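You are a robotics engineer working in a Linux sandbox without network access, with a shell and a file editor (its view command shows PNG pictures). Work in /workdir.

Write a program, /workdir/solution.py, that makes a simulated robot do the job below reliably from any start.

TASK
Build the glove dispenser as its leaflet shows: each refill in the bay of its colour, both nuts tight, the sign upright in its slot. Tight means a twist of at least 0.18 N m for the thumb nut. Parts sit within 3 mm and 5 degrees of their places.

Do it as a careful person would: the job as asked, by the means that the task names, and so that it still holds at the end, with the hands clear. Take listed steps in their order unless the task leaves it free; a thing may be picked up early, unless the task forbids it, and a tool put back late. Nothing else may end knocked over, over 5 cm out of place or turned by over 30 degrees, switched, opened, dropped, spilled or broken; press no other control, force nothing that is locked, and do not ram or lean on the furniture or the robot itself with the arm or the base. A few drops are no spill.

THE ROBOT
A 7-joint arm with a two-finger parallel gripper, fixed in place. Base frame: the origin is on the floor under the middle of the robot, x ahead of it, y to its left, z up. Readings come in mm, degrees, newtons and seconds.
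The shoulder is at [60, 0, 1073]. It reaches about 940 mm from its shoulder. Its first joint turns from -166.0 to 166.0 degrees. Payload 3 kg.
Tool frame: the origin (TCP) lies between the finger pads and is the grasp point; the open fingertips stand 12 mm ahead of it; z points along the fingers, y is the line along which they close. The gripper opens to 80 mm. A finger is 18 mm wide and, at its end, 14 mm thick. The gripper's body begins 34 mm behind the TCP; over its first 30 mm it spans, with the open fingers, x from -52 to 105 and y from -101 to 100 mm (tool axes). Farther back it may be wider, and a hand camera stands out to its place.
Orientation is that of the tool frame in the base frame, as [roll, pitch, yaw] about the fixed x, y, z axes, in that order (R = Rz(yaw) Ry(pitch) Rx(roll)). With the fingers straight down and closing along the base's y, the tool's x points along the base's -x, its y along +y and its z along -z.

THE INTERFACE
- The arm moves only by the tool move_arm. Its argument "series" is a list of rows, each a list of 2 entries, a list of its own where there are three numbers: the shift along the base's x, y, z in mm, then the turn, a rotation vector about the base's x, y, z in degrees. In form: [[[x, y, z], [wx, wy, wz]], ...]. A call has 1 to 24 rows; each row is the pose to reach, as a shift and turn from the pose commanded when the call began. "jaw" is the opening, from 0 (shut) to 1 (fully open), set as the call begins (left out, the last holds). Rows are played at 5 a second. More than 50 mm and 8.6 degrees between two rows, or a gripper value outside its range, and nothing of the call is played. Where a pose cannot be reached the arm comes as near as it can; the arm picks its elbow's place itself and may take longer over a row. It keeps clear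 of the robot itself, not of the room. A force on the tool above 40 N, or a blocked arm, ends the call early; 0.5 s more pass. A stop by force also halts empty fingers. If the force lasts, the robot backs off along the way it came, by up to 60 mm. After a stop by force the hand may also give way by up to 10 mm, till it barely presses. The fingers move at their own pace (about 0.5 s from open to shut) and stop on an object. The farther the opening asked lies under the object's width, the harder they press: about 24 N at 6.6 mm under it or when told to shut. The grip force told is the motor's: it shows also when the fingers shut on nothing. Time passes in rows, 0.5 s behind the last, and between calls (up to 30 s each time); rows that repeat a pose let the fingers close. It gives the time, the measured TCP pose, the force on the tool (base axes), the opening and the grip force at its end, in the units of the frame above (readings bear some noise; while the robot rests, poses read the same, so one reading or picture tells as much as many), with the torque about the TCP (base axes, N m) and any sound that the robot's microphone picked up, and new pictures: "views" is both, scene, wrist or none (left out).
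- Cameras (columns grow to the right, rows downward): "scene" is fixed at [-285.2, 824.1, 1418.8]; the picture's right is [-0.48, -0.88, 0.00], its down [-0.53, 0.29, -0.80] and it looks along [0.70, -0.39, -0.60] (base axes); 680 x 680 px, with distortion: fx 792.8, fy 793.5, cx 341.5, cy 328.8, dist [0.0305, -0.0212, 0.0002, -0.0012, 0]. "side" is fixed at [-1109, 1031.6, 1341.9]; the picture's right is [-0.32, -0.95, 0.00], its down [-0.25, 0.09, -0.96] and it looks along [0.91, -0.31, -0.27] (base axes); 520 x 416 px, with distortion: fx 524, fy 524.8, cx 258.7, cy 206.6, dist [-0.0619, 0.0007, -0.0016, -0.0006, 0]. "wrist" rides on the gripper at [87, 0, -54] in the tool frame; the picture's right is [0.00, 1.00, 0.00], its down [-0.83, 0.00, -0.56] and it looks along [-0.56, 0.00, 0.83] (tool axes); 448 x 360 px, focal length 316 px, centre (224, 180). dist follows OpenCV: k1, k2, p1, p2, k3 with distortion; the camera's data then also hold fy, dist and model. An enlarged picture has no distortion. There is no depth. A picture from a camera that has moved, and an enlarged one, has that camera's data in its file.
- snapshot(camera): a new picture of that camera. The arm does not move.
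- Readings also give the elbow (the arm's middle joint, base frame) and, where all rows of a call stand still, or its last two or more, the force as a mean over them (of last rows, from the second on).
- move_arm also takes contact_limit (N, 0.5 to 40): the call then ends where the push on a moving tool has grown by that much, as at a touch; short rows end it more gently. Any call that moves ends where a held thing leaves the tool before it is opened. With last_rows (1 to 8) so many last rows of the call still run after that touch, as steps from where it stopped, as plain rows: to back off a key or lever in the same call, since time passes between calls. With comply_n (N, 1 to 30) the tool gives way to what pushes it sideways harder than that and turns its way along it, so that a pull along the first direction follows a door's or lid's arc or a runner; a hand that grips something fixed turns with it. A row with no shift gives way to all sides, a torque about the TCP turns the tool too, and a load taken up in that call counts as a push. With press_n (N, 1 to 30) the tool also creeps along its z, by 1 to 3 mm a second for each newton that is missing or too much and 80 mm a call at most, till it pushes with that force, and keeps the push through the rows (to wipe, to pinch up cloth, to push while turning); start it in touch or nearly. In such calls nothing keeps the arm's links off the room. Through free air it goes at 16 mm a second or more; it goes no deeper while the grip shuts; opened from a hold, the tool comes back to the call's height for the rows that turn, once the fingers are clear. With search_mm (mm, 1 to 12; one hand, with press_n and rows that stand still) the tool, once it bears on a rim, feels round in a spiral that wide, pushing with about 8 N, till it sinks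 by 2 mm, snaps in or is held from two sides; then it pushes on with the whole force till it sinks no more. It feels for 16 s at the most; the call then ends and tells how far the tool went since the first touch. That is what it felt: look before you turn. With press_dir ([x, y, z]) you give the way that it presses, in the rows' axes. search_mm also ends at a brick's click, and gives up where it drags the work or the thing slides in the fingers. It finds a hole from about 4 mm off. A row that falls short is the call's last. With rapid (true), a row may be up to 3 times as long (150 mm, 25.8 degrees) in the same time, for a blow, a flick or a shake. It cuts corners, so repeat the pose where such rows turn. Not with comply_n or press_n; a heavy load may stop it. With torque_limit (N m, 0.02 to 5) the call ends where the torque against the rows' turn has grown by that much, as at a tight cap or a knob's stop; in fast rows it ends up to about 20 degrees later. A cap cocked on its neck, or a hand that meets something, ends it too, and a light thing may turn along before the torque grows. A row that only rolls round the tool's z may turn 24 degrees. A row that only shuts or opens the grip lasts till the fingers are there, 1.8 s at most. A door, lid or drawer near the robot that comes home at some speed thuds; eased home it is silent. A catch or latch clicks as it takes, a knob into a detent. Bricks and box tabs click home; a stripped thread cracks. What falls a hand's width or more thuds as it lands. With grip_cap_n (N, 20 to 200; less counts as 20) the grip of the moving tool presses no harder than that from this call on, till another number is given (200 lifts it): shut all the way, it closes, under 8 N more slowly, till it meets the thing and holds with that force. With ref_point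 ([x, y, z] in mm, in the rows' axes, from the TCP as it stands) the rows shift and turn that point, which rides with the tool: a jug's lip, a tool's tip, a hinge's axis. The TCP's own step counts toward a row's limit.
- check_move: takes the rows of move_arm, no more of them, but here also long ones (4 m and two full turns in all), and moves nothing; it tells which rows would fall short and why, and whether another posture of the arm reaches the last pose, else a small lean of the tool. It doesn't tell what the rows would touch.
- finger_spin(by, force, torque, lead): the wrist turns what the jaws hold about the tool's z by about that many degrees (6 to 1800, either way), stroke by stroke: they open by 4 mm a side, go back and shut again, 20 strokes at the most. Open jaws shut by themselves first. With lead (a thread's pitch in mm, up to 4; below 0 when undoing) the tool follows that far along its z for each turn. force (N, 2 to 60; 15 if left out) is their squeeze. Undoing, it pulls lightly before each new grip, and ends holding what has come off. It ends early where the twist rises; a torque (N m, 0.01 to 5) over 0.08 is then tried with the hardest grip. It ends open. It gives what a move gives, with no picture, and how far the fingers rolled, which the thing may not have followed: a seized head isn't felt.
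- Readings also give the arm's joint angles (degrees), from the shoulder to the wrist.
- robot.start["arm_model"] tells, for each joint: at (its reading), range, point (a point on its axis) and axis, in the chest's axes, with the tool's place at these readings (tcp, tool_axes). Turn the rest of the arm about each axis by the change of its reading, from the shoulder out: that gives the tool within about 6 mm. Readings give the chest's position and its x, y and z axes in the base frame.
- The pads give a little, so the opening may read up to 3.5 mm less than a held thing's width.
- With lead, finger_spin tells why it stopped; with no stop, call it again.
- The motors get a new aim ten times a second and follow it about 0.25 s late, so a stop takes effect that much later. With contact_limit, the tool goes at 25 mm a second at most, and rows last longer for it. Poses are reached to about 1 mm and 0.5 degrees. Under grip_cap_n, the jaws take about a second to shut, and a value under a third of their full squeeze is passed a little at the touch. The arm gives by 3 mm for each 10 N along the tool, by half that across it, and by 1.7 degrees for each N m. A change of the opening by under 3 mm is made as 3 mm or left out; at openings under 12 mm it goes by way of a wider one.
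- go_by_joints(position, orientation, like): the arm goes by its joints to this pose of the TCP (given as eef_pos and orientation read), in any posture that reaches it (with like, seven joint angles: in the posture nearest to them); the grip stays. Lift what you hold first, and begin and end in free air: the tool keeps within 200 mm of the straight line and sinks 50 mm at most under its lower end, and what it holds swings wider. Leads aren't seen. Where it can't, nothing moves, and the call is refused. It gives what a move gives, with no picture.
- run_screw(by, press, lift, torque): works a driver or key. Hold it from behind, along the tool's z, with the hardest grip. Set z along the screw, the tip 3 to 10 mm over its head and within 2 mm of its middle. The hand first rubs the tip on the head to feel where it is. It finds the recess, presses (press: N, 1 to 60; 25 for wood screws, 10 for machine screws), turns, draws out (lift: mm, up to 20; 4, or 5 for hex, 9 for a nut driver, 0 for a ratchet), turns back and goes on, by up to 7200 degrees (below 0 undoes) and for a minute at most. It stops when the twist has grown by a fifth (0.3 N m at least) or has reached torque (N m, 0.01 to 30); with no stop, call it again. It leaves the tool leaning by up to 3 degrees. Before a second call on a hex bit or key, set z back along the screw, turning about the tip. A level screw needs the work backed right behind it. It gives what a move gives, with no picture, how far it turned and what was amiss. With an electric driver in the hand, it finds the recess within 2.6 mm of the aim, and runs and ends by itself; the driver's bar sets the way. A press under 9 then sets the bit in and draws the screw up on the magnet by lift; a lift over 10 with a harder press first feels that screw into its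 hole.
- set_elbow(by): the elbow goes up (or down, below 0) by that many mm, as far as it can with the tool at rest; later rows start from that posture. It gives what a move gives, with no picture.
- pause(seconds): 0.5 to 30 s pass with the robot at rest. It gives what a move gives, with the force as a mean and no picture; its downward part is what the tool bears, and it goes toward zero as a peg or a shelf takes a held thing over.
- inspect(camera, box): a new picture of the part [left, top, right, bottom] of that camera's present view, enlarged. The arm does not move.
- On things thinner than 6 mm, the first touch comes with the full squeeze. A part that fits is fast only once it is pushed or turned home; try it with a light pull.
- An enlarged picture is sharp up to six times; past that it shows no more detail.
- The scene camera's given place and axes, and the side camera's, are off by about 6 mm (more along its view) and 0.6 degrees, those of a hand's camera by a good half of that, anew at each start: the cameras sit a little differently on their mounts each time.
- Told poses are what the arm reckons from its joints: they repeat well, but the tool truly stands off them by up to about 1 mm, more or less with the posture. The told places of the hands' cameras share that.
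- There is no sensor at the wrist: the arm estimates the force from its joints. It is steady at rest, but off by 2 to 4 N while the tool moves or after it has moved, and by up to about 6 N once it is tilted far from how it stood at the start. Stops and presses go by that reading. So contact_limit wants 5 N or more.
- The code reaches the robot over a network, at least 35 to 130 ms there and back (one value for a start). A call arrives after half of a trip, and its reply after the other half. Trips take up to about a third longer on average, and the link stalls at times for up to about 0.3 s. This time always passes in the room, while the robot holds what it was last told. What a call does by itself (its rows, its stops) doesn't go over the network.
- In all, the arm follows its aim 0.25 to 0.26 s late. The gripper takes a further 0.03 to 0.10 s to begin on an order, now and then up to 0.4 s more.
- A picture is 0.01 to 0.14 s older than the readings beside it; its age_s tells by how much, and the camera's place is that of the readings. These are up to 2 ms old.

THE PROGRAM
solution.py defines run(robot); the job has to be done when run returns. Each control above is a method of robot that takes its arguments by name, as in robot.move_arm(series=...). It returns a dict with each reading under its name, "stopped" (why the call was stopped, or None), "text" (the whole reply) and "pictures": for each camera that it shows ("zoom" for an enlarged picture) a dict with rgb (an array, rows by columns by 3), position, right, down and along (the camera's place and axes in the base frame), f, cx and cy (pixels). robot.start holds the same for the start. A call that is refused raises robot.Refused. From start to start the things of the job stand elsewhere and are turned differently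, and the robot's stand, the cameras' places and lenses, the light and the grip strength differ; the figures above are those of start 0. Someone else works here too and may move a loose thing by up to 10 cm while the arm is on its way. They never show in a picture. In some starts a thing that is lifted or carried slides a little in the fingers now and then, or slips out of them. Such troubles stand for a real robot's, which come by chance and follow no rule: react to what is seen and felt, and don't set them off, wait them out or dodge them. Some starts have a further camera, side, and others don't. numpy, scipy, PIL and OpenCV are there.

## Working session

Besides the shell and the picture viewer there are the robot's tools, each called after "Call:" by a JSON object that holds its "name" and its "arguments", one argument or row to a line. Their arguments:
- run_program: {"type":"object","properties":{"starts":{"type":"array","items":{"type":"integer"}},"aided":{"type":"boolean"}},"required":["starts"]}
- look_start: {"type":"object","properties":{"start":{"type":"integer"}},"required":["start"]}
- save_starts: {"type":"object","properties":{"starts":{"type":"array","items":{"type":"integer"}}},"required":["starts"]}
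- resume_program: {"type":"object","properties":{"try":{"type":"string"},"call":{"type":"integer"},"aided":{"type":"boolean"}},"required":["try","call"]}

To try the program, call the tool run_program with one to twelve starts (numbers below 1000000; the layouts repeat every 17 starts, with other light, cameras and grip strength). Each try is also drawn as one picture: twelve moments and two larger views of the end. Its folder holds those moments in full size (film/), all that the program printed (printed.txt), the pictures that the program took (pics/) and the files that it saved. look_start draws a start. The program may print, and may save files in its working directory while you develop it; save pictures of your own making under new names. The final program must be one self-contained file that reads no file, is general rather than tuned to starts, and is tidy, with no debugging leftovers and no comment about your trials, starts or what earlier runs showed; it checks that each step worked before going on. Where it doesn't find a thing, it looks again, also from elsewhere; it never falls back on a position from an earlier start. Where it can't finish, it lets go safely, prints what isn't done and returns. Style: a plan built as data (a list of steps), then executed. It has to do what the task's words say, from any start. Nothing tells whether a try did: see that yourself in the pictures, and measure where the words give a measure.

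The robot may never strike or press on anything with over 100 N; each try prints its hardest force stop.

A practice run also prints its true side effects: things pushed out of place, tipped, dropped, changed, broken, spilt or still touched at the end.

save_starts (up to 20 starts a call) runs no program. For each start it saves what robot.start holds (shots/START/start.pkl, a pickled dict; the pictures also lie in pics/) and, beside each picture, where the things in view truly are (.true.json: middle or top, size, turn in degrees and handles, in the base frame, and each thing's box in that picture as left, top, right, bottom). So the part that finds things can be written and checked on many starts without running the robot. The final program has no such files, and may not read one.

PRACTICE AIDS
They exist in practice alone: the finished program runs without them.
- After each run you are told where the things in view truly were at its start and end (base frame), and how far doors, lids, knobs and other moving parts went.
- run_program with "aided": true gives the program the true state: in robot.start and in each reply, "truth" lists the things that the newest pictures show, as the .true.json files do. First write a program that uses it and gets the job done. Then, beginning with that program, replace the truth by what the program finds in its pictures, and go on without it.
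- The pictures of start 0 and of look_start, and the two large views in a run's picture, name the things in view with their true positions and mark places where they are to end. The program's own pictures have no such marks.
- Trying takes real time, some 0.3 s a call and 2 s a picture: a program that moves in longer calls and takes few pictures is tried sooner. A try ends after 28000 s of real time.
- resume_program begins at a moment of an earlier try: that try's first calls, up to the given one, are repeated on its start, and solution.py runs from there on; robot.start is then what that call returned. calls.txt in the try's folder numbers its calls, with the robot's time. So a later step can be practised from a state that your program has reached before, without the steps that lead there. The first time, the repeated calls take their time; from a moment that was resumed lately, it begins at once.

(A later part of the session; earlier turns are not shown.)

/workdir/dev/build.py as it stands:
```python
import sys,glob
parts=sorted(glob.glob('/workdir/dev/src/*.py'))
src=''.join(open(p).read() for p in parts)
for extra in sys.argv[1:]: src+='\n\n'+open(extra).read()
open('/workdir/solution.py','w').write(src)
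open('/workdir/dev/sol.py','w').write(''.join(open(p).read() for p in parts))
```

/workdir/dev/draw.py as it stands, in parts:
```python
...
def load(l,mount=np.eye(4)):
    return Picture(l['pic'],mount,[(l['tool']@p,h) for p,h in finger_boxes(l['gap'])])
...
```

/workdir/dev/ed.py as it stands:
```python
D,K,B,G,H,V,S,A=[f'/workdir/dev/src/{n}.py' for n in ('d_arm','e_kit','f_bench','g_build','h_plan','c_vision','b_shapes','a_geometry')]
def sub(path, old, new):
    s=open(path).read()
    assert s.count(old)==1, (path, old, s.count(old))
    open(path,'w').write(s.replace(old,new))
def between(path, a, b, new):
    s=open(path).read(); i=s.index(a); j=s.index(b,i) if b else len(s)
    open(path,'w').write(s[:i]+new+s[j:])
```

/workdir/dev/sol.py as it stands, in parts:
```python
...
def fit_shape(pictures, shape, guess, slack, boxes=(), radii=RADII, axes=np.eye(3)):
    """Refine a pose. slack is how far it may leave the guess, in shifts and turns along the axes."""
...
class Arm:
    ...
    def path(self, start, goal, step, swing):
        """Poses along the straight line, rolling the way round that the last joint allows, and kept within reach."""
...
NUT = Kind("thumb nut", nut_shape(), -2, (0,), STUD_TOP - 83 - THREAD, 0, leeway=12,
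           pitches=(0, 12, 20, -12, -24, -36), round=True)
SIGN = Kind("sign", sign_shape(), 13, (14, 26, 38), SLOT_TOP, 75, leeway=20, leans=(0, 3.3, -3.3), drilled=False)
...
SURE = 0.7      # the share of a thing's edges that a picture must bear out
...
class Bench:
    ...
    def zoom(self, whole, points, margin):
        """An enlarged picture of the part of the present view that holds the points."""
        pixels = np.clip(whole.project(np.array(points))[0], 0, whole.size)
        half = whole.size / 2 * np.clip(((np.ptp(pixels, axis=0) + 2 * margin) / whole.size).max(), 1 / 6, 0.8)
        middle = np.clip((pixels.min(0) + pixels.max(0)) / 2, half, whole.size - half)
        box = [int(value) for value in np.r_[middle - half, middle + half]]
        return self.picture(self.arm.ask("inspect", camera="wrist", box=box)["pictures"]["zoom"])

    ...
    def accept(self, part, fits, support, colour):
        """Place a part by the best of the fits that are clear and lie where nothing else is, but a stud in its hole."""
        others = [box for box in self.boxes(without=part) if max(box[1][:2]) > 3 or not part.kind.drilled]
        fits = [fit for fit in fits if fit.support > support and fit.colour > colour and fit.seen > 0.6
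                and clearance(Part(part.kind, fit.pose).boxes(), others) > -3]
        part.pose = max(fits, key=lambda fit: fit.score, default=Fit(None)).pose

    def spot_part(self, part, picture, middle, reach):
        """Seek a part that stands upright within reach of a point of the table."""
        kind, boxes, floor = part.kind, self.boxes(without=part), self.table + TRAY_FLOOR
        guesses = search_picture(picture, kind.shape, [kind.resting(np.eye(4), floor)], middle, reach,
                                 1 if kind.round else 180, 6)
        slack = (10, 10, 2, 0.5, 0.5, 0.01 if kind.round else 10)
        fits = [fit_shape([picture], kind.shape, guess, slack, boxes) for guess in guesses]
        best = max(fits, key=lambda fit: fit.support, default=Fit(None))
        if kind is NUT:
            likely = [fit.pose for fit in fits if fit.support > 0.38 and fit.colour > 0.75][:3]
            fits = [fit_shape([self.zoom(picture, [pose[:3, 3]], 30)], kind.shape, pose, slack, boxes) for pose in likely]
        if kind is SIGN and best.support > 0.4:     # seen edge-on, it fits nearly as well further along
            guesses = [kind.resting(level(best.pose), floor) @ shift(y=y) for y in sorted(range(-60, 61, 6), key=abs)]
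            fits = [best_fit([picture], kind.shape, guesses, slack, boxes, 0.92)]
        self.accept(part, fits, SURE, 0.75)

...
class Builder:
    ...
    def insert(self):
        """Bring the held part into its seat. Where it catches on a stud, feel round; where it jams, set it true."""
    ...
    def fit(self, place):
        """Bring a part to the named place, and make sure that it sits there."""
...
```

Call:
{"name": "run_program", "arguments": {
  "starts": [90,80,62,66,61,69,86,83]
}}

```text
start 90: the program ran to its end; ended at 61 s after 52 calls; force stops 0; side effects: none; picture: runs/038_start90/film.png
truly, at the start (base frame, mm): dispenser base middle [494.0, 514.0, 774.0], turned -124.0 degrees; side cheek middle [167.0, 625.0, 760.0], turned -46.0 degrees; side cheek middle [223.0, 567.0, 760.0], turned -46.0 degrees; blue glove refill middle [261.0, 752.0, 760.0], turned -46.0 degrees; green glove refill middle [307.0, 704.0, 760.0], turned -46.0 degrees; orange glove refill middle [353.0, 657.0, 760.0], turned -46.0 degrees; keeper bar middle [658.0, 348.0, 729.0], turned 39.0 degrees; gloves sign middle [767.0, 317.0, 791.0], turned 39.0 degrees; thumb nut middle [667.0, 242.0, 731.0], turned -51.0 degrees; thumb nut middle [620.0, 204.0, 731.0], turned -51.0 degrees; refill tray middle [251.0, 650.0, 725.0], turned -46.0 degrees; dispenser fittings tray middle [688.0, 311.0, 729.0], turned -51.0 degrees
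truly, at the end (base frame, mm): dispenser base middle [494.0, 514.0, 774.0], turned -124.0 degrees; side cheek middle [167.0, 625.0, 760.0], turned -46.0 degrees; side cheek middle [223.0, 567.0, 760.0], turned -46.0 degrees; blue glove refill middle [261.0, 752.0, 760.0], turned -46.0 degrees; green glove refill middle [307.0, 704.0, 760.0], turned -46.0 degrees; orange glove refill middle [353.0, 657.0, 760.0], turned -46.0 degrees; keeper bar middle [658.0, 348.0, 729.0], turned 39.0 degrees; gloves sign middle [767.0, 317.0, 791.0], turned 39.0 degrees; thumb nut middle [667.0, 242.0, 731.0], turned -51.0 degrees; thumb nut middle [620.0, 204.0, 731.0], turned -51.0 degrees; dispenser fittings tray middle [688.0, 311.0, 729.0], turned -51.0 degrees; loose stack of plastic gloves middle [906.0, 203.0, 723.0], its own corners [[819.0, 210.0, 722.0], [911.0, 114.0, 723.0], [1003.0, 220.0, 723.0], [896.0, 298.0, 722.0]], 100% lying open
truly, parts that move: upper organiser drawer slides from 0 (shut) to 145 (open) mm: 0 at the start, 0 to 0 on the way, 0 at the end

start 80: the program ran to its end; ended at 92 s after 88 calls; force stops 0; side effects: none; picture: runs/038_start80/film.png
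truly, at the start (base frame, mm): dispenser base middle [297.0, 553.0, 774.0], turned -155.0 degrees; side cheek middle [16.0, 692.0, 760.0], turned -47.0 degrees; side cheek middle [71.0, 634.0, 760.0], turned -47.0 degrees; blue glove refill middle [111.0, 818.0, 760.0], turned -47.0 degrees; green glove refill middle [157.0, 770.0, 760.0], turned -47.0 degrees; orange glove refill middle [202.0, 722.0, 760.0], turned -47.0 degrees; keeper bar middle [423.0, 342.0, 729.0], turned 51.0 degrees; gloves sign middle [536.0, 334.0, 791.0], turned 51.0 degrees; thumb nut middle [454.0, 240.0, 731.0], turned -39.0 degrees; thumb nut middle [416.0, 193.0, 731.0], turned -39.0 degrees; dispenser fittings tray middle [460.0, 312.0, 729.0], turned -39.0 degrees
truly, at the end (base frame, mm): dispenser base middle [297.0, 553.0, 774.0], turned -155.0 degrees; side cheek middle [16.0, 692.0, 760.0], turned -47.0 degrees; side cheek middle [71.0, 634.0, 760.0], turned -47.0 degrees; blue glove refill middle [111.0, 818.0, 760.0], turned -47.0 degrees; green glove refill middle [157.0, 770.0, 760.0], turned -47.0 degrees; orange glove refill middle [202.0, 722.0, 760.0], turned -47.0 degrees; keeper bar middle [423.0, 342.0, 729.0], turned 51.0 degrees; gloves sign middle [536.0, 334.0, 791.0], turned 51.0 degrees; thumb nut middle [454.0, 240.0, 731.0], turned -39.0 degrees; thumb nut middle [416.0, 193.0, 731.0], turned -39.0 degrees; dispenser fittings tray middle [460.0, 312.0, 729.0], turned -39.0 degrees
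truly, parts that move: upper organiser drawer slides from 0 (shut) to 145 (open) mm: 0 at the start, 0 to 0 on the way, 0 at the end

start 62: the program ran to its end; ended at 95 s after 89 calls; force stops 0; side effects: none; picture: runs/038_start62/film.png
truly, at the start (base frame, mm): dispenser base middle [318.0, 563.0, 774.0], turned -48.0 degrees; side cheek middle [6.0, 664.0, 760.0], turned -48.0 degrees; side cheek middle [59.0, 605.0, 760.0], turned -48.0 degrees; blue glove refill middle [104.0, 788.0, 760.0], turned -48.0 degrees; green glove refill middle [148.0, 739.0, 760.0], turned -48.0 degrees; orange glove refill middle [192.0, 690.0, 760.0], turned -48.0 degrees; keeper bar middle [479.0, 406.0, 729.0], turned 39.0 degrees; gloves sign middle [588.0, 374.0, 791.0], turned 39.0 degrees; thumb nut middle [487.0, 300.0, 731.0], turned -51.0 degrees; thumb nut middle [440.0, 263.0, 731.0], turned -51.0 degrees; dispenser fittings tray middle [509.0, 369.0, 729.0], turned -51.0 degrees; loose stack of plastic gloves middle [730.0, 238.0, 723.0], its own corners [[642.0, 245.0, 722.0], [734.0, 150.0, 723.0], [826.0, 255.0, 723.0], [719.0, 333.0, 722.0]], 100% lying open
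truly, at the end (base frame, mm): dispenser base middle [318.0, 563.0, 774.0], turned -48.0 degrees; side cheek middle [6.0, 664.0, 760.0], turned -48.0 degrees; side cheek middle [59.0, 605.0, 760.0], turned -48.0 degrees; blue glove refill middle [104.0, 788.0, 760.0], turned -48.0 degrees; green glove refill middle [148.0, 739.0, 760.0], turned -48.0 degrees; orange glove refill middle [192.0, 690.0, 760.0], turned -48.0 degrees; keeper bar middle [479.0, 406.0, 729.0], turned 39.0 degrees; gloves sign middle [588.0, 374.0, 791.0], turned 39.0 degrees; thumb nut middle [487.0, 300.0, 731.0], turned -51.0 degrees; thumb nut middle [440.0, 263.0, 731.0], turned -51.0 degrees; dispenser fittings tray middle [509.0, 369.0, 729.0], turned -51.0 degrees; loose stack of plastic gloves middle [730.0, 238.0, 723.0], its own corners [[642.0, 245.0, 722.0], [734.0, 150.0, 723.0], [826.0, 255.0, 723.0], [719.0, 333.0, 722.0]], 100% lying open
truly, parts that move: upper organiser drawer slides from 0 (shut) to 145 (open) mm: 0 at the start, 0 to 0 on the way, 0 at the end

start 66: the program ran to its end; ended at 63 s after 53 calls; force stops 0; side effects: none; picture: runs/038_start66/film.png
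truly, at the start (base frame, mm): dispenser base middle [498.0, 463.0, 774.0], turned 24.0 degrees; side cheek middle [198.0, 562.0, 760.0], turned -44.0 degrees; side cheek middle [255.0, 507.0, 760.0], turned -44.0 degrees; blue glove refill middle [288.0, 693.0, 760.0], turned -44.0 degrees; green glove refill middle [335.0, 647.0, 760.0], turned -44.0 degrees; orange glove refill middle [383.0, 601.0, 760.0], turned -44.0 degrees; keeper bar middle [604.0, 257.0, 729.0], turned 55.0 degrees; gloves sign middle [718.0, 258.0, 791.0], turned 55.0 degrees; thumb nut middle [642.0, 158.0, 731.0], turned -35.0 degrees; thumb nut middle [608.0, 109.0, 731.0], turned -35.0 degrees; refill tray middle [281.0, 591.0, 725.0], turned -44.0 degrees
truly, at the end (base frame, mm): dispenser base middle [498.0, 463.0, 774.0], turned 24.0 degrees; side cheek middle [198.0, 562.0, 760.0], turned -44.0 degrees; side cheek middle [255.0, 507.0, 760.0], turned -44.0 degrees; blue glove refill middle [288.0, 693.0, 760.0], turned -44.0 degrees; green glove refill middle [335.0, 647.0, 760.0], turned -44.0 degrees; orange glove refill middle [383.0, 601.0, 760.0], turned -44.0 degrees; keeper bar middle [604.0, 257.0, 729.0], turned 55.0 degrees; gloves sign middle [718.0, 258.0, 791.0], turned 55.0 degrees; thumb nut middle [642.0, 158.0, 731.0], turned -35.0 degrees; thumb nut middle [608.0, 109.0, 731.0], turned -35.0 degrees; dispenser fittings tray middle [644.0, 230.0, 729.0], turned -35.0 degrees; loose stack of plastic gloves middle [871.0, 97.0, 723.0], its own corners [[784.0, 104.0, 722.0], [875.0, 8.0, 723.0], [967.0, 113.0, 723.0], [861.0, 191.0, 722.0]], 100% lying open
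truly, parts that move: upper organiser drawer slides from 0 (shut) to 145 (open) mm: 0 at the start, 0 to 0 on the way, 0 at the end; lower organiser drawer slides from 0 (shut) to 145 (open) mm: 0 at the start, 0 to 0 on the way, 0 at the end

start 61: the program ran to its end; ended at 88 s after 87 calls; force stops 0; side effects: none; picture: runs/038_start61/film.png
truly, at the start (base frame, mm): dispenser base middle [382.0, 492.0, 774.0], turned -157.0 degrees; side cheek middle [96.0, 637.0, 760.0], turned -47.0 degrees; side cheek middle [150.0, 578.0, 760.0], turned -47.0 degrees; blue glove refill middle [192.0, 762.0, 760.0], turned -47.0 degrees; green glove refill middle [237.0, 714.0, 760.0], turned -47.0 degrees; orange glove refill middle [282.0, 665.0, 760.0], turned -47.0 degrees; keeper bar middle [527.0, 295.0, 729.0], turned 28.0 degrees; gloves sign middle [628.0, 242.0, 791.0], turned 28.0 degrees; thumb nut middle [515.0, 189.0, 731.0], turned -62.0 degrees; thumb nut middle [462.0, 161.0, 731.0], turned -62.0 degrees; refill tray middle [180.0, 660.0, 725.0], turned -47.0 degrees; packet of large gloves middle [119.0, 886.0, 723.0], its own corners [[104.0, 740.0, 721.0], [182.0, 826.0, 720.0], [58.0, 950.0, 720.0], [-26.0, 872.0, 726.0]], 75% lying open
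truly, at the end (base frame, mm): dispenser base middle [382.0, 492.0, 774.0], turned -157.0 degrees; side cheek middle [96.0, 637.0, 760.0], turned -47.0 degrees; side cheek middle [150.0, 578.0, 760.0], turned -47.0 degrees; blue glove refill middle [192.0, 762.0, 760.0], turned -47.0 degrees; green glove refill middle [237.0, 714.0, 760.0], turned -47.0 degrees; orange glove refill middle [282.0, 665.0, 760.0], turned -47.0 degrees; keeper bar middle [527.0, 295.0, 729.0], turned 28.0 degrees; gloves sign middle [628.0, 242.0, 791.0], turned 28.0 degrees; thumb nut middle [515.0, 189.0, 731.0], turned -62.0 degrees; thumb nut middle [462.0, 161.0, 731.0], turned -62.0 degrees; dispenser fittings tray middle [550.0, 252.0, 729.0], turned -62.0 degrees
truly, parts that move: upper organiser drawer slides from 0 (shut) to 145 (open) mm: 0 at the start, 0 to 0 on the way, 0 at the end; lower organiser drawer slides from 0 (shut) to 145 (open) mm: 0 at the start, 0 to 0 on the way, 0 at the end

start 69: the program ran to its end; ended at 1626 s after 1736 calls; force stops 0; side effects: none; picture: runs/038_start69/film.png
truly, at the start (base frame, mm): dispenser base middle [266.0, 627.0, 774.0], turned 45.0 degrees; side cheek middle [-45.0, 710.0, 760.0], turned -47.0 degrees; side cheek middle [9.0, 651.0, 760.0], turned -47.0 degrees; blue glove refill middle [52.0, 834.0, 760.0], turned -47.0 degrees; green glove refill middle [97.0, 786.0, 760.0], turned -47.0 degrees; orange glove refill middle [141.0, 737.0, 760.0], turned -47.0 degrees; keeper bar middle [423.0, 500.0, 729.0], turned 39.0 degrees; gloves sign middle [532.0, 469.0, 791.0], turned 39.0 degrees; thumb nut middle [432.0, 394.0, 731.0], turned -51.0 degrees; thumb nut middle [386.0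, 356.0, 731.0], turned -51.0 degrees; dispenser fittings tray middle [453.0, 463.0, 729.0], turned -51.0 degrees
truly, at the end (base frame, mm): dispenser base middle [266.0, 627.0, 774.0], turned 45.0 degrees; side cheek middle [-45.0, 710.0, 760.0], turned -47.0 degrees; side cheek middle [9.0, 651.0, 760.0], turned -47.0 degrees; blue glove refill middle [52.0, 834.0, 760.0], turned -47.0 degrees; green glove refill middle [97.0, 786.0, 760.0], turned -47.0 degrees; orange glove refill middle [141.0, 737.0, 760.0], turned -47.0 degrees; keeper bar middle [423.0, 500.0, 729.0], turned 39.0 degrees; gloves sign middle [532.0, 469.0, 791.0], turned 39.0 degrees; thumb nut middle [432.0, 394.0, 731.0], turned -51.0 degrees; thumb nut middle [386.0, 356.0, 731.0], turned -51.0 degrees; dispenser fittings tray middle [453.0, 463.0, 729.0], turned -51.0 degrees
truly, parts that move: upper organiser drawer slides from 0 (shut) to 145 (open) mm: 0 at the start, 0 to 0 on the way, 0 at the end; lower organiser drawer slides from 0 (shut) to 145 (open) mm: 0 at the start, 0 to 0 on the way, 0 at the end

start 86: the program ran to its end; ended at 112 s after 96 calls; force stops 0; side effects: none; picture: runs/038_start86/film.png
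truly, at the start (base frame, mm): dispenser base middle [266.0, 627.0, 774.0], turned 45.0 degrees; side cheek middle [-45.0, 710.0, 760.0], turned -47.0 degrees; side cheek middle [9.0, 651.0, 760.0], turned -47.0 degrees; blue glove refill middle [52.0, 834.0, 760.0], turned -47.0 degrees; green glove refill middle [97.0, 786.0, 760.0], turned -47.0 degrees; orange glove refill middle [141.0, 737.0, 760.0], turned -47.0 degrees; keeper bar middle [423.0, 500.0, 729.0], turned 39.0 degrees; gloves sign middle [532.0, 469.0, 791.0], turned 39.0 degrees; thumb nut middle [432.0, 394.0, 731.0], turned -51.0 degrees; thumb nut middle [386.0, 356.0, 731.0], turned -51.0 degrees; dispenser fittings tray middle [453.0, 463.0, 729.0], turned -51.0 degrees; loose stack of plastic gloves middle [659.0, 309.0, 723.0], its own corners [[571.0, 316.0, 722.0], [663.0, 220.0, 723.0], [755.0, 326.0, 723.0], [649.0, 404.0, 722.0]], 100% lying open
truly, at the end (base frame, mm): dispenser base middle [266.0, 627.0, 774.0], turned 45.0 degrees; side cheek middle [-45.0, 710.0, 760.0], turned -47.0 degrees; side cheek middle [9.0, 651.0, 760.0], turned -47.0 degrees; blue glove refill middle [52.0, 834.0, 760.0], turned -47.0 degrees; green glove refill middle [97.0, 786.0, 760.0], turned -47.0 degrees; orange glove refill middle [141.0, 737.0, 760.0], turned -47.0 degrees; keeper bar middle [423.0, 500.0, 729.0], turned 39.0 degrees; gloves sign middle [532.0, 469.0, 791.0], turned 39.0 degrees; thumb nut middle [432.0, 394.0, 731.0], turned -51.0 degrees; thumb nut middle [386.0, 356.0, 731.0], turned -51.0 degrees; dispenser fittings tray middle [453.0, 463.0, 729.0], turned -51.0 degrees
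truly, parts that move: upper organiser drawer slides from 0 (shut) to 145 (open) mm: 0 at the start, 0 to 0 on the way, 0 at the end

start 83: the program ran to its end; ended at 87 s after 69 calls; force stops 0; side effects: none; picture: runs/038_start83/film.png
truly, at the start (base frame, mm): dispenser base middle [498.0, 463.0, 774.0], turned 24.0 degrees; side cheek middle [198.0, 562.0, 760.0], turned -44.0 degrees; side cheek middle [255.0, 507.0, 760.0], turned -44.0 degrees; blue glove refill middle [288.0, 693.0, 760.0], turned -44.0 degrees; green glove refill middle [335.0, 647.0, 760.0], turned -44.0 degrees; orange glove refill middle [383.0, 601.0, 760.0], turned -44.0 degrees; keeper bar middle [604.0, 257.0, 729.0], turned 55.0 degrees; gloves sign middle [718.0, 258.0, 791.0], turned 55.0 degrees; thumb nut middle [642.0, 158.0, 731.0], turned -35.0 degrees; thumb nut middle [608.0, 109.0, 731.0], turned -35.0 degrees; dispenser fittings tray middle [644.0, 230.0, 729.0], turned -35.0 degrees
truly, at the end (base frame, mm): dispenser base middle [498.0, 463.0, 774.0], turned 24.0 degrees; side cheek middle [198.0, 562.0, 760.0], turned -44.0 degrees; side cheek middle [255.0, 507.0, 760.0], turned -44.0 degrees; blue glove refill middle [288.0, 693.0, 760.0], turned -44.0 degrees; green glove refill middle [335.0, 647.0, 760.0], turned -44.0 degrees; orange glove refill middle [383.0, 601.0, 760.0], turned -44.0 degrees; keeper bar middle [604.0, 257.0, 729.0], turned 55.0 degrees; gloves sign middle [718.0, 258.0, 791.0], turned 55.0 degrees; thumb nut middle [642.0, 158.0, 731.0], turned -35.0 degrees; thumb nut middle [608.0, 109.0, 731.0], turned -35.0 degrees; refill tray middle [281.0, 591.0, 725.0], turned -44.0 degrees
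truly, parts that move: upper organiser drawer slides from 0 (shut) to 145 (open) mm: 0 at the start, 0 to 0 on the way, 0 at the end; lower organiser drawer slides from 0 (shut) to 145 (open) mm: 0 at the start, 0 to 0 on the way, 0 at the end
```

```bash
cd /workdir; for s in 90 80 62 66 61 86 83 69; do echo "== $s"; grep -E "NUTZOOM|CONFIRM|^!|Could" runs/038_start$s/printed.txt | cut -c1-100 | head -$([ $s = 69 ] && echo 40 || echo 16); done
```

```text
== 90
 NUTZOOM sup 0.24 col 1.00 seen 0.36 at [ 65.32 922.97 730.21] pic 27
 NUTZOOM sup 0.35 col 0.72 seen 0.62 at [430.85 512.7  730.25] pic 28
 NUTZOOM sup 0.26 col 1.00 seen 0.36 at [ 65.28 922.97 730.24] pic 29
 NUTZOOM sup 0.37 col 0.67 seen 0.61 at [430.71 512.82 730.66] pic 30
 NUTZOOM sup 0.86 col 1.00 seen 1.00 at [667.62 241.57 730.39] pic 34
 NUTZOOM sup 0.92 col 1.00 seen 1.00 at [621.14 203.62 729.89] pic 35
 NUTZOOM sup 0.36 col 1.00 seen 0.37 at [516.13 417.59 730.97] pic 36
 NUTZOOM sup 0.80 col 1.00 seen 1.00 at [667.66 241.61 730.13] pic 37
 NUTZOOM sup 0.92 col 1.00 seen 1.00 at [621.1  203.64 730.19] pic 38
 NUTZOOM sup 0.36 col 1.00 seen 0.38 at [516.21 417.49 731.31] pic 39
 CONFIRM [767.68 316.14 790.86]
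 NUTZOOM sup 0.90 col 1.00 seen 1.00 at [621.19 203.52 731.03] pic 47
 CONFIRM [621.19 203.52 731.03]
 NUTZOOM sup 0.88 col 1.00 seen 1.00 at [667.71 241.51 731.03] pic 52
 CONFIRM [667.71 241.51 731.03]
== 80
 NUTZOOM sup 0.27 col 1.00 seen 0.66 at [237.98 583.86 729.66] pic 26
 NUTZOOM sup 0.30 col 1.00 seen 0.48 at [251.03 588.1  730.84] pic 27
 NUTZOOM sup 0.28 col 1.00 seen 0.64 at [237.97 583.77 729.67] pic 28
 NUTZOOM sup 0.33 col 1.00 seen 0.45 at [251.12 588.14 730.68] pic 29
 NUTZOOM sup 0.89 col 1.00 seen 1.00 at [452.63 239.94 730.08] pic 33
 NUTZOOM sup 0.29 col 1.00 seen 0.37 at [392.31 518.85 730.21] pic 34
 NUTZOOM sup 0.39 col 0.85 seen 1.00 at [778.34 499.   731.69] pic 35
 NUTZOOM sup 0.91 col 1.00 seen 0.69 at [452.59 239.88 729.77] pic 36
 NUTZOOM sup 0.31 col 1.00 seen 0.37 at [391.95 518.78 730.03] pic 37
 NUTZOOM sup 0.41 col 0.87 seen 1.00 at [779.7  499.74 730.24] pic 38
 CONFIRM [534.41 334.03 790.5 ]
 NUTZOOM sup 0.91 col 1.00 seen 1.00 at [452.13 240.   730.97] pic 45
 CONFIRM [452.13 240.   730.97]
 NUTZOOM sup 0.27 col 1.00 seen 1.00 at [466.55 822.91 730.52] pic 50
 NUTZOOM sup 0.22 col 0.97 seen 1.00 at [453.9  835.66 730.1 ] pic 51
 NUTZOOM sup 0.17 col 1.00 seen 1.00 at [423.27 866.91 730.5 ] pic 52
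== 62
 NUTZOOM sup 0.19 col 1.00 seen 0.56 at [251.12 552.53 730.77] pic 27
 NUTZOOM sup 0.27 col 0.50 seen 0.19 at [109.11 780.28 730.68] pic 28
 NUTZOOM sup 0.19 col 1.00 seen 0.59 at [250.78 552.49 731.13] pic 29
 NUTZOOM sup 0.24 col 0.50 seen 0.19 at [109.91 781.12 730.68] pic 30
 NUTZOOM sup 0.94 col 1.00 seen 1.00 at [485.4  298.98 730.53] pic 34
 NUTZOOM sup 0.33 col 0.68 seen 0.53 at [422.16 548.68 730.66] pic 35
 NUTZOOM sup 0.45 col 0.71 seen 1.00 at [777.14 488.08 731.49] pic 36
 NUTZOOM sup 0.94 col 1.00 seen 0.76 at [485.39 298.96 730.37] pic 37
 NUTZOOM sup 0.34 col 0.68 seen 0.53 at [422.14 548.5  730.83] pic 38
 NUTZOOM sup 0.44 col 0.70 seen 1.00 at [777.3  488.18 731.32] pic 39
 CONFIRM [586.1  372.86 790.62]
 NUTZOOM sup 0.94 col 1.00 seen 1.00 at [485.44 298.89 731.42] pic 47
 CONFIRM [485.44 298.89 731.42]
 NUTZOOM sup 0.23 col 1.00 seen 1.00 at [465.92 822.3  730.86] pic 52
 NUTZOOM sup 0.23 col 1.00 seen 1.00 at [452.9  834.78 731.5 ] pic 53
 NUTZOOM sup 0.37 col 0.64 seen 0.36 at [320.88 659.57 730.49] pic 54
== 66
 NUTZOOM sup 0.52 col 1.00 seen 0.48 at [406.68 500.11 730.09] pic 26
 NUTZOOM sup 0.34 col 0.61 seen 0.55 at [440.25 498.32 730.26] pic 27
 NUTZOOM sup 0.41 col 0.67 seen 0.50 at [459.46 513.83 729.65] pic 28
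 NUTZOOM sup 0.54 col 1.00 seen 0.48 at [406.45 500.03 730.14] pic 29
 NUTZOOM sup 0.34 col 0.61 seen 0.53 at [440.2  498.33 730.27] pic 30
 NUTZOOM sup 0.42 col 0.67 seen 0.52 at [459.69 514.02 730.49] pic 31
 NUTZOOM sup 0.94 col 1.00 seen 0.90 at [642.03 158.95 730.19] pic 36
 NUTZOOM sup 0.85 col 1.00 seen 0.92 at [607.97 109.44 729.9 ] pic 37
 NUTZOOM sup 0.18 col 0.67 seen 1.00 at [994.72 133.3  730.02] pic 38
 NUTZOOM sup 0.93 col 1.00 seen 0.86 at [642.04 159.   730.12] pic 39
 NUTZOOM sup 0.90 col 1.00 seen 0.94 at [607.97 109.47 730.12] pic 40
 NUTZOOM sup 0.19 col 0.67 seen 1.00 at [995.41 132.74 729.59] pic 41
 CONFIRM [717.02 258.69 790.18]
 NUTZOOM sup 0.95 col 1.00 seen 1.00 at [641.66 159.06 730.78] pic 48
 CONFIRM [641.66 159.06 730.78]
 NUTZOOM sup 0.96 col 1.00 seen 1.00 at [607.55 109.83 731.01] pic 53
== 61
 NUTZOOM sup 0.37 col 1.00 seen 0.50 at [342.58 531.82 732.  ] pic 28
 NUTZOOM sup 0.28 col 1.00 seen 0.66 at [326.82 524.85 730.99] pic 29
 NUTZOOM sup 0.37 col 1.00 seen 0.50 at [342.9  532.   731.54] pic 30
 NUTZOOM sup 0.28 col 1.00 seen 0.69 at [326.3  524.58 730.92] pic 31
 NUTZOOM sup 0.90 col 1.00 seen 1.00 at [516.59 189.95 730.67] pic 35
 NUTZOOM sup 0.29 col 1.00 seen 0.74 at [896.81 205.04 730.94] pic 36
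 NUTZOOM sup 0.21 col 0.60 seen 0.73 at [926.86 206.95 731.26] pic 37
 NUTZOOM sup 0.92 col 1.00 seen 1.00 at [516.58 189.96 730.96] pic 38
 NUTZOOM sup 0.27 col 1.00 seen 0.76 at [896.99 205.82 731.19] pic 39
 NUTZOOM sup 0.24 col 0.60 seen 0.73 at [927.06 206.8  731.01] pic 40
 CONFIRM [628.82 243.26 793.19]
 NUTZOOM sup 0.93 col 1.00 seen 1.00 at [516.17 189.86 732.41] pic 47
 CONFIRM [516.17 189.86 732.41]
 NUTZOOM sup 0.28 col 1.00 seen 1.00 at [539.76 753.9  731.45] pic 51
 NUTZOOM sup 0.33 col 0.15 seen 0.47 at [482.84 455.87 731.87] pic 52
 NUTZOOM sup 0.24 col 1.00 seen 1.00 at [523.48 772.15 731.29] pic 53
== 86
 NUTZOOM sup 0.50 col 1.00 seen 0.33 at [168.33 627.52 729.19] pic 31
 NUTZOOM sup 0.24 col 0.96 seen 0.54 at [202.15 634.92 730.21] pic 32
 NUTZOOM sup 0.35 col 1.00 seen 0.78 at [156.05 580.5  729.4 ] pic 33
 NUTZOOM sup 0.46 col 1.00 seen 0.36 at [168.02 627.06 729.18] pic 34
 NUTZOOM sup 0.22 col 0.96 seen 0.54 at [202.24 634.85 730.19] pic 35
 NUTZOOM sup 0.34 col 1.00 seen 0.78 at [156.05 580.48 729.44] pic 36
 NUTZOOM sup 0.97 col 1.00 seen 0.90 at [430.23 391.27 730.25] pic 41
 NUTZOOM sup 0.27 col 0.00 seen 1.00 at [778.92 475.26 729.83] pic 42
 NUTZOOM sup 0.32 col 0.00 seen 1.00 at [793.2  478.75 730.22] pic 43
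 NUTZOOM sup 0.92 col 1.00 seen 0.86 at [430.24 391.27 730.28] pic 44
 NUTZOOM sup 0.27 col 0.00 seen 1.00 at [778.94 475.26 729.8 ] pic 45
 NUTZOOM sup 0.37 col 0.00 seen 1.00 at [793.28 478.79 730.11] pic 46
 CONFIRM [529.97 466.5  790.91]
 NUTZOOM sup 0.92 col 1.00 seen 1.00 at [430.3  391.23 731.15] pic 55
 CONFIRM [430.3  391.23 731.15]
 NUTZOOM sup 0.36 col 0.98 seen 1.00 at [502.77 566.87 731.02] pic 60
== 83
 NUTZOOM sup 0.59 col 1.00 seen 0.35 at [408.97 499.91 730.44] pic 26
 NUTZOOM sup 0.32 col 0.47 seen 0.58 at [440.37 495.6  730.26] pic 27
 NUTZOOM sup 0.28 col 0.58 seen 0.46 at [454.06 499.72 730.84] pic 28
 NUTZOOM sup 0.60 col 1.00 seen 0.36 at [408.27 499.56 730.22] pic 29
 NUTZOOM sup 0.31 col 0.49 seen 0.57 at [440.15 495.79 730.52] pic 30
 NUTZOOM sup 0.26 col 0.55 seen 0.49 at [453.95 499.74 731.06] pic 31
 NUTZOOM sup 0.84 col 1.00 seen 0.94 at [641.31 156.98 730.24] pic 36
 NUTZOOM sup 0.84 col 1.00 seen 0.99 at [607.27 107.46 730.29] pic 37
 NUTZOOM sup 0.85 col 1.00 seen 0.88 at [641.29 156.96 730.27] pic 38
 NUTZOOM sup 0.85 col 1.00 seen 0.98 at [607.27 107.49 730.37] pic 39
 CONFIRM [716.84 257.25 790.79]
 NUTZOOM sup 0.93 col 1.00 seen 1.00 at [641.13 157.11 731.41] pic 46
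 CONFIRM [641.13 157.11 731.41]
 NUTZOOM sup 0.91 col 1.00 seen 1.00 at [606.65 107.61 731.93] pic 50
 CONFIRM [606.65 107.61 731.93]
== 69
 NUTZOOM sup 0.39 col 0.19 seen 0.53 at [162.91 633.4  731.28] pic 27
 NUTZOOM sup 0.38 col 1.00 seen 0.79 at [158.28 581.53 730.47] pic 28
 NUTZOOM sup 0.29 col 0.85 seen 0.49 at [201.06 638.48 730.94] pic 29
 NUTZOOM sup 0.41 col 0.14 seen 0.53 at [163.19 633.48 730.69] pic 30
 NUTZOOM sup 0.37 col 1.00 seen 0.78 at [158.13 581.59 730.75] pic 31
 NUTZOOM sup 0.29 col 0.85 seen 0.49 at [201.05 638.47 730.99] pic 32
 NUTZOOM sup 0.98 col 0.44 seen 0.90 at [433.46 392.72 731.36] pic 36
 NUTZOOM sup 0.28 col 0.00 seen 1.00 at [783.48 475.82 731.12] pic 37
 NUTZOOM sup 0.40 col 0.00 seen 1.00 at [796.91 479.48 731.95] pic 38
 NUTZOOM sup 0.97 col 0.39 seen 0.90 at [433.58 392.73 731.38] pic 39
 NUTZOOM sup 0.31 col 0.00 seen 1.00 at [783.49 475.83 731.04] pic 40
 NUTZOOM sup 0.38 col 0.00 seen 1.00 at [796.91 479.48 732.  ] pic 41
 CONFIRM [533.36 468.21 791.75]
 NUTZOOM sup 0.38 col 0.97 seen 0.89 at [506.03 567.95 732.05] pic 52
 NUTZOOM sup 0.57 col 0.82 seen 0.43 at [264.59 730.3  730.9 ] pic 53
 NUTZOOM sup 0.37 col 0.97 seen 0.90 at [505.86 567.96 732.26] pic 54
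 NUTZOOM sup 0.38 col 0.83 seen 0.32 at [265.56 728.62 730.6 ] pic 55
 NUTZOOM sup 0.33 col 0.00 seen 0.58 at [-320.79  996.77  731.31] pic 60
 NUTZOOM sup 0.35 col 0.00 seen 0.58 at [-321.    997.12  731.09] pic 61
 NUTZOOM sup 0.30 col 0.00 seen 1.00 at [783.77 476.74 732.29] pic 65
 NUTZOOM sup 0.43 col 1.00 seen 1.00 at [775.1  641.32 732.13] pic 66
 NUTZOOM sup 0.34 col 1.00 seen 1.00 at [792.46 622.88 730.62] pic 67
 NUTZOOM sup 0.33 col 0.00 seen 1.00 at [783.69 476.79 732.29] pic 68
 NUTZOOM sup 0.44 col 1.00 seen 1.00 at [775.01 641.17 732.32] pic 69
 NUTZOOM sup 0.34 col 1.00 seen 1.00 at [792.42 622.88 730.52] pic 70
 NUTZOOM sup 0.41 col 1.00 seen 1.00 at [621.12 797.94 732.48] pic 74
 NUTZOOM sup 0.34 col 0.81 seen 1.00 at [331.11 948.29 731.75] pic 75
 NUTZOOM sup 0.40 col 1.00 seen 1.00 at [621.06 798.03 732.41] pic 76
 NUTZOOM sup 0.35 col 0.81 seen 1.00 at [331.16 948.07 732.05] pic 77
 NUTZOOM sup 0.00 col 0.00 seen 0.00 at [203.19 634.19 731.48] pic 81
 NUTZOOM sup 0.32 col 0.22 seen 0.59 at [158.94 622.24 731.27] pic 82
 NUTZOOM sup 0.34 col 0.40 seen 0.92 at [219.51 518.24 731.42] pic 83
 NUTZOOM sup 0.00 col 0.00 seen 0.00 at [203.19 634.19 731.48] pic 84
 NUTZOOM sup 0.34 col 0.24 seen 0.59 at [159.23 622.27 731.04] pic 85
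 NUTZOOM sup 0.34 col 0.43 seen 0.92 at [219.29 518.   731.07] pic 86
 NUTZOOM sup 0.96 col 0.28 seen 1.00 at [433.49 393.11 732.36] pic 91
 NUTZOOM sup 0.94 col 0.33 seen 1.00 at [387.29 355.21 731.67] pic 92
 NUTZOOM sup 0.45 col 0.44 seen 1.00 at [616.49 649.68 731.4 ] pic 93
 NUTZOOM sup 0.95 col 0.30 seen 1.00 at [433.46 393.09 732.53] pic 94
 NUTZOOM sup 0.93 col 0.34 seen 1.00 at [387.29 355.22 731.65] pic 95
```

```bash
cd /workdir && python - <<'E'
import pickle,numpy as np
rows=pickle.load(open('/tmp/a.pkl','rb'))+pickle.load(open('/tmp/b.pkl','rb'))
c=np.array([r[6] for r in rows if r[3]<7]); print(np.sort(c)[:20].round(2), len(c))
print(sorted((round(r[6],2),r[0]) for r in rows if r[3]<7)[:8])
E
cat > /tmp/e3.py <<'E'
import sys; sys.path.insert(0,'/workdir/dev')
from ed import *
between(B,'''        if kind is NUT:
            likely''','''        if kind is SIGN and best''','''        if kind is NUT:     # its outline is judged in an enlarged picture, its colour among its surroundings
            likely = [fit.pose for fit in fits if fit.support > 0.38 and fit.colour > 0.5 and fit.seen > 0.6]
            fits = [fit_shape([self.zoom(picture, [pose[:3, 3]], 30)], kind.shape, pose, slack, boxes)
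                    for pose in likely[:3]]
''')
sub(B,"self.accept(part, fits, SURE, 0.75)","self.accept(part, fits, SURE, -1 if kind is NUT else 0.75)")
E
python /tmp/e3.py; python dev/build.py; ls shots; sed -n 72,90p runs/037_start87/printed.txt | cut -c1-140
```

```text
[1. 1. 1. 1. 1. 1. 1. 1. 1. 1. 1. 1. 1. 1. 1. 1. 1. 1. 1. 1.] 327
[(1.0, '031_start47'), (1.0, '031_start47'), (1.0, '031_start47'), (1.0, '031_start47'), (1.0, '031_start47'), (1.0, '031_start47'), (1.0, '031_start48'), (1.0, '031_start48')]
0
1
10
11
12
13
14
15
16
2
3
4
49
5
51
6
7
70
8
9
  #60 t84 move_a 2 [[0.0, 0.0, 0.0], [0.0, 0.0, 0.0]] {'jaw': 0.0} -> [204.2, 652.5, 784.8] F[0.0, 0.8, -0.3] g18.1/32.0 q[69, 44, 9, 98, -1
  #61 t85 move_a 5 [[0.0, 0.0, 25.0], [0.0, 0.0, 0.0]]  -> [203.8, 652.5, 809.8] F[1.2, 1.8, -1.0] g16.9/31.1 q[70, 41, 8, 99, -8, 40, 38] 
> line_up
  #62 t87 move_a 6 [[0.0, 0.0, 136.2], [0.0, 0.0, 0.0]]  -> [204.3, 652.5, 946.3] F[1.0, 0.5, -1.9] g16.9/31.6 q[69, 28, 10, 98, -6, 54, 37]
  #63 t90 move_a 23 [[114.8, -121.7, -0.3], [0.1, 0.0, 158.7]]  -> [284.2, 568.8, 945.6] F[1.0, 1.3, 0.4] g0.0/25.0 q[43, 21, 27, 112, -12, 
     TEXT wrist_torque: [-0.2, 0.11, -0.01] | stopped in row 16: the held thing left the tool; the commanded pose is now the measured one
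! line_up: Trouble stopped in row 16: the held thing left the tool; the commanded pose is now the measured one
> recover
  #64 t92 pause   {'seconds': 0.5} -> [283.9, 568.9, 945.8] F[1.1, 1.2, 0.4] g0.0/24.9 q[43, 21, 27, 112, -12, 49, -77] 
  #65 t93 pause   {'seconds': 0.5} -> [284.0, 568.9, 945.8] F[1.0, 1.2, 0.4] g0.0/25.2 q[43, 21, 27, 112, -12, 49, -77] 
  #66 t94 move_a 2 [[0.0, 0.0, 0.0], [0.0, 0.0, 0.0]] {'jaw': 0.15} -> [284.0, 568.9, 945.8] F[1.1, 1.2, 0.4] g12.0/0.0 q[43, 21, 27, 112, -
  #67 t95 move_a 1 [[0.0, 0.0, 5.0], [0.0, 0.0, 0.0]]  -> [284.1, 568.8, 951.1] F[1.6, 0.2, -0.5] g12.0/0.1 q[43, 21, 27, 112, -12, 50, -77]
> fit left cheek
> survey
  #68 t99 move_a 19 [[393.4, -260.1, 71.0], [-17.6, 0.2, -126.4]] {'jaw': 1.0} -> [677.0, 308.5, 1021.6] F[1.1, 0.6, 0.1] g80.0/0.1 q[27, 39
  #69 t100 pause   {'seconds': 0.5} -> [676.9, 308.8, 1021.8] F[1.0, 0.6, 0.1] g80.0/0.1 q[27, 39, 0, 66, 0, 89, 0] 
  #70 t101 pause   {'seconds': 0.5} -> [676.9, 308.8, 1021.7] F[1.0, 0.6, 0.2] g80.0/0.1 q[27, 39, 0, 66, 0, 89, 0] 
> confirm sign
  #72 t106 move_a 7 [[35.6, -42.4, 68.7], [1.5, -1.5, 44.6]] {'jaw': 1.0} -> [713.5, 266.3, 1090.7] F[1.3, 2.0, 0.4] g80.0/0.1 q[22, 37, 4, 
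```

Call:
{"name": "save_starts", "arguments": {
  "starts": [87,89]
}}

```text
shots/87: start.pkl, pics/000_scene.true.json, pics/000_wrist.true.json, pics/000_side.true.json
shots/89: start.pkl, pics/000_scene.true.json, pics/000_wrist.true.json, pics/000_side.true.json
```

```bash
cd /workdir && python - <<'E'
import sys; sys.path.insert(0,'/workdir/dev')
from ed import *
sub(B,"self.accept(part, fits, SURE, -1 if kind is NUT else 0.75)","self.accept(part, fits, SURE, 0 if kind is NUT else 0.75)")
sub(B,"fit.support > support and fit.colour > colour and","fit.support > support and fit.colour >= colour and")
E
python dev/build.py && python dev/mkresume.py 037_start89 77 11 shots/89/start.pkl && python dev/build.py dev/dbg.py /tmp/res.py && sed -n 494,501p runs/037_start89/calls.txt | cut -c1-100
```

```text
494 738.3 s move_arm
495 742.8 s move_arm
496 743.8 s pause
497 743.9 s snapshot
498 743.9 s inspect
499 745.6 s pause
500 748.6 s move_arm
501 750.4 s move_arm
```

Call:
{"name": "resume_program", "arguments": {
  "try": "runs/037_start89",
  "call": 500
}}

```text
start 89: the program ran to its end; ended at 1148 s after 231 calls; force stops 0; side effects: none; picture: runs/040_start89/film.png
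truly, at the start (base frame, mm): dispenser base middle [468.0, 520.0, 774.0], turned -138.0 degrees; side cheek middle [150.0, 600.0, 760.0], turned -51.0 degrees; side cheek middle [200.0, 538.0, 760.0], turned -51.0 degrees; blue glove refill middle [256.0, 718.0, 760.0], turned -51.0 degrees; green glove refill middle [297.0, 666.0, 760.0], turned -51.0 degrees; orange glove refill middle [339.0, 614.0, 760.0], turned -51.0 degrees; keeper bar middle [611.0, 338.0, 729.0], turned 35.0 degrees; gloves sign middle [718.0, 300.0, 791.0], turned 35.0 degrees; thumb nut middle [613.0, 232.0, 731.0], turned -55.0 degrees; thumb nut middle [564.0, 197.0, 731.0], turned -55.0 degrees; dispenser fittings tray middle [639.0, 299.0, 729.0], turned -55.0 degrees
truly, at the end (base frame, mm): dispenser base middle [469.0, 520.0, 774.0], turned -137.0 degrees; side cheek middle [549.0, 593.0, 768.0], turned -137.0 degrees; side cheek middle [389.0, 446.0, 768.0], turned 43.0 degrees; blue glove refill middle [513.0, 560.0, 768.0], turned 42.0 degrees; green glove refill middle [469.0, 520.0, 768.0], turned 43.0 degrees; orange glove refill middle [425.0, 479.0, 768.0], turned 43.0 degrees; keeper bar middle [498.0, 487.0, 810.0], turned 42.0 degrees; gloves sign middle [520.0, 465.0, 799.0], turned 43.0 degrees; thumb nut middle [418.0, 413.0, 822.0], turned 43.0 degrees; thumb nut middle [579.0, 561.0, 822.0], turned -35.0 degrees; dispenser fittings tray middle [639.0, 299.0, 729.0], turned -55.0 degrees
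truly, parts that move: upper organiser drawer slides from 0 (shut) to 145 (open) mm: 0 at the start, 0 to 0 on the way, 0 at the end; lower organiser drawer slides from 0 (shut) to 145 (open) mm: 0 at the start, 0 to 0 on the way, 0 at the end
```

```bash
cd /workdir && grep -E "^>|^!|GRASP|OFF|HEIGHT|SEAT|built|Could|FIT" runs/040_start89/printed.txt | cut -c1-170 | head -60;  python dev/mkresume.py 037_start87 2 3 shots/87/start.pkl && python dev/build.py dev/dbg.py /tmp/res.py
```

```text
> fit right thumb nut
> survey
> confirm sign
> confirm thumb nut
 GRASP thumb nut cost 2.28 gap 44.0 grip [-0.   -0.   12.83] pitch 20 posture [207.57  21.92] [261.04 -92.23]
> surround thumb nut
 GRASP thumb nut cost 2.28 gap 44.0 grip [-0.   -0.   12.83] pitch 20 posture [207.57  21.92] [261.04 -92.23]
 FIT0 see_loose x1 sup 0.86 col 1.00 seen 1.00 moved [ 1.33  1.27 -0.33  0.01  0.28 -0.  ] at [628.69 289.34 731.8 ] yaw -0.00 pics [18, 19]
 GRASP thumb nut cost 2.08 gap 44.0 grip [-0.   -0.   12.83] pitch 20 posture [205.78  21.98] [261.04 -92.23]
 FIT1 see_loose x9 sup 0.77 col 1.00 seen 1.00 moved [-0.33 -0.19  0.16 -0.04  0.15 -0.  ] at [628.36 289.15 731.97] yaw -0.00 pics [22, 23]
> take thumb nut
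> line_up
 FIT2 see_load x45 sup 0.79 col 0.50 seen 0.90 moved [-1.48 -0.81 -0.49  0.85  0.11 -0.06] at [390.46 447.17 891.68] yaw -137.36 pics [39, 41]
 FIT3 refit_base x1 sup 0.83 col 0.00 seen 0.15 moved [ 0.49 -1.08  0.09  0.02 -0.01  0.22] at [468.59 520.2  731.92] yaw -137.09 pics [39, 40]
 FIT4 see_load x45 sup 0.75 col 0.50 seen 0.89 moved [ 0.01  1.3   0.21  1.34 -0.24  0.11] at [378.13 457.82 848.59] yaw -136.75 pics [44, 46]
 FIT5 refit_base x1 sup 0.87 col 0.38 seen 0.13 moved [-0.07 -0.21 -0.13  0.01 -0.   -0.04] at [468.49 520.4  731.79] yaw -137.14 pics [44, 45]
 FIT6 refine_base x1 sup 0.84 col 0.50 seen 0.04 moved [ 0.   -0.13 -0.19  0.   -0.    0.  ] at [468.4  520.49 731.6 ] yaw -137.13 pics [45]
> insert
 OFF [-0.58  0.13  3.07 -0.13 -0.05 -0.01]
 OFF [-0.58  0.13  3.07 -0.13 -0.05 -0.01]
 OFF [-0.09  0.2   0.07 -0.13 -0.05 -0.01]
> let_go
> tighten right thumb nut
> follow_nut thumb nut
 FIT7 see_loose x9 sup 0.77 col 0.50 seen 1.00 moved [ 0.27 -0.24 -0.17  0.03  0.09 -0.  ] at [417.93 414.44 828.44] yaw -137.13 pics [58, 59]
 HEIGHT follow_nut 6.025859868614248
> run_down thumb nut
> follow_nut thumb nut
 FIT8 see_loose x1 sup 0.88 col 1.00 seen 1.00 moved [-0.25 -0.36 -0.98  0.1   0.02 -0.  ] at [417.87 414.86 824.06] yaw -137.13 pics [102, 103]
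 HEIGHT follow_nut 1.6452096208024614
> stands_fast
 HEIGHT stands_fast False
> run_down thumb nut
> follow_nut thumb nut
 FIT9 see_loose x1 sup 0.86 col 1.00 seen 1.00 moved [ 0.02  0.36 -0.37  0.    0.02 -0.  ] at [418.1  414.58 821.99] yaw -137.13 pics [140, 141]
 HEIGHT follow_nut -0.4252809128061017
> stands_fast
 HEIGHT stands_fast True
> check_seat thumb nut
 FIT10 refit_base x9 sup 0.79 col 0.50 seen 0.55 moved [-0.79  0.74 -0.48 -0.   -0.04 -0.28] at [469.49 520.48 731.12] yaw -137.41 pics [157]
 FIT11 refit_base x1 sup 0.82 col 1.00 seen 0.41 moved [ 0.03  0.16  0.15 -0.03 -0.02 -0.02] at [469.58 520.35 731.27] yaw -137.43 pics [160]
 FIT12 pose_at_seat x1 sup 0.50 col 1.00 seen 1.00 moved [-0.1   0.42 -0.03  0.08 -0.11  0.  ] at [419.38 414.33 822.14] yaw -137.43 pics [157, 160]
 SEAT thumb nut [-0.1   0.42 -0.03  0.08 -0.11  0.  ]
> fit sign
> survey
 GRASP sign cost 0.28 gap 22.0 grip [ 0.  14.  54.5] pitch 0 posture [ 97.65 -10.87] [166.     2.92]
> surround sign
 GRASP sign cost 0.28 gap 22.0 grip [ 0.  14.  54.5] pitch 0 posture [ 97.65 -10.87] [166.     2.92]
 FIT13 see_loose x9 sup 0.83 col 1.00 seen 0.79 moved [ 0.1  -1.63  0.    0.07  0.09  0.14] at [719.09 301.42 791.84] yaw 125.34 pics [164]
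 GRASP sign cost 0.17 gap 22.0 grip [ 0.  14.  54.5] pitch 0 posture [ 96.06 -10.98] [166.     2.92]
 FIT14 see_loose x1 sup 0.89 col 1.00 seen 0.73 moved [ 0.09 -0.15  0.    0.05 -0.05  0.03] at [719.16 301.58 791.84] yaw 125.37 pics [167]
> take sign
> line_up
 FIT15 see_load x1 sup 0.85 col 1.00 seen 0.60 moved [ 0.59 -0.04 -0.    0.1  -0.09 -0.05] at [536.9  447.47 951.74] yaw 132.75 pics [182, 183]
 FIT16 refit_base x9 sup 0.73 col 1.00 seen 0.41 moved [-0.03 -0.11  0.68 -0.03 -0.02 -0.  ] at [469.52 520.45 731.96] yaw -137.43 pics [182, 183]
> gauge
 OFF [ 4.01 -0.76 16.19 -0.05 -0.04 -0.12]
 FIT17 see_load x1 sup 0.94 col 1.00 seen 0.61 moved [0.31 0.07 0.   0.09 0.01 0.01] at [536.94 446.49 827.92] yaw 132.46 pics [195, 196]
 FIT18 refit_base x9 sup 0.75 col 0.50 seen 0.32 moved [-0.06 -0.28 -0.13  0.01 -0.05  0.03] at [469.37 520.7  731.83] yaw -137.41 pics [195, 196]
 FIT19 refine_base x1 sup 0.92 col 0.50 seen 0.10 moved [-0.    0.08  0.02 -0.    0.   -0.  ] at [469.43 520.64 731.85] yaw -137.41 pics [196]
```

Call:
{"name": "resume_program", "arguments": {
  "try": "runs/037_start87",
  "call": 67
}}

```text
start 87: the program ran to its end; ended at 1615 s after 896 calls; force stops 0; side effects: none; picture: runs/041_start87/film.png
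truly, at the start (base frame, mm): dispenser base middle [423.0, 446.0, 774.0], turned -46.0 degrees; side cheek middle [206.0, 652.0, 760.0], turned -46.0 degrees; side cheek middle [262.0, 594.0, 760.0], turned -46.0 degrees; blue glove refill middle [300.0, 779.0, 760.0], turned -46.0 degrees; green glove refill middle [346.0, 732.0, 760.0], turned -46.0 degrees; orange glove refill middle [392.0, 684.0, 760.0], turned -46.0 degrees; keeper bar middle [624.0, 339.0, 729.0], turned 54.0 degrees; gloves sign middle [737.0, 337.0, 791.0], turned 54.0 degrees; thumb nut middle [660.0, 239.0, 731.0], turned -36.0 degrees; thumb nut middle [625.0, 190.0, 731.0], turned -36.0 degrees; refill tray middle [290.0, 677.0, 725.0], turned -46.0 degrees
truly, at the end (base frame, mm): dispenser base middle [423.0, 445.0, 774.0], turned -46.0 degrees; side cheek middle [347.0, 524.0, 768.0], turned -46.0 degrees; side cheek middle [500.0, 367.0, 768.0], turned 134.0 degrees; blue glove refill middle [382.0, 488.0, 768.0], turned -46.0 degrees; green glove refill middle [423.0, 445.0, 768.0], turned -46.0 degrees; orange glove refill middle [464.0, 402.0, 768.0], turned -46.0 degrees; keeper bar middle [456.0, 476.0, 810.0], turned 134.0 degrees; gloves sign middle [477.0, 497.0, 800.0], turned 134.0 degrees; thumb nut middle [531.0, 398.0, 822.0], turned -137.0 degrees; thumb nut middle [379.0, 554.0, 822.0], turned 96.0 degrees; refill tray middle [290.0, 677.0, 725.0], turned -46.0 degrees
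truly, parts that move: upper organiser drawer slides from 0 (shut) to 145 (open) mm: 0 at the start, 0 to 0 on the way, 0 at the end; lower organiser drawer slides from 0 (shut) to 145 (open) mm: 0 at the start, 0 to 0 on the way, 0 at the end
```

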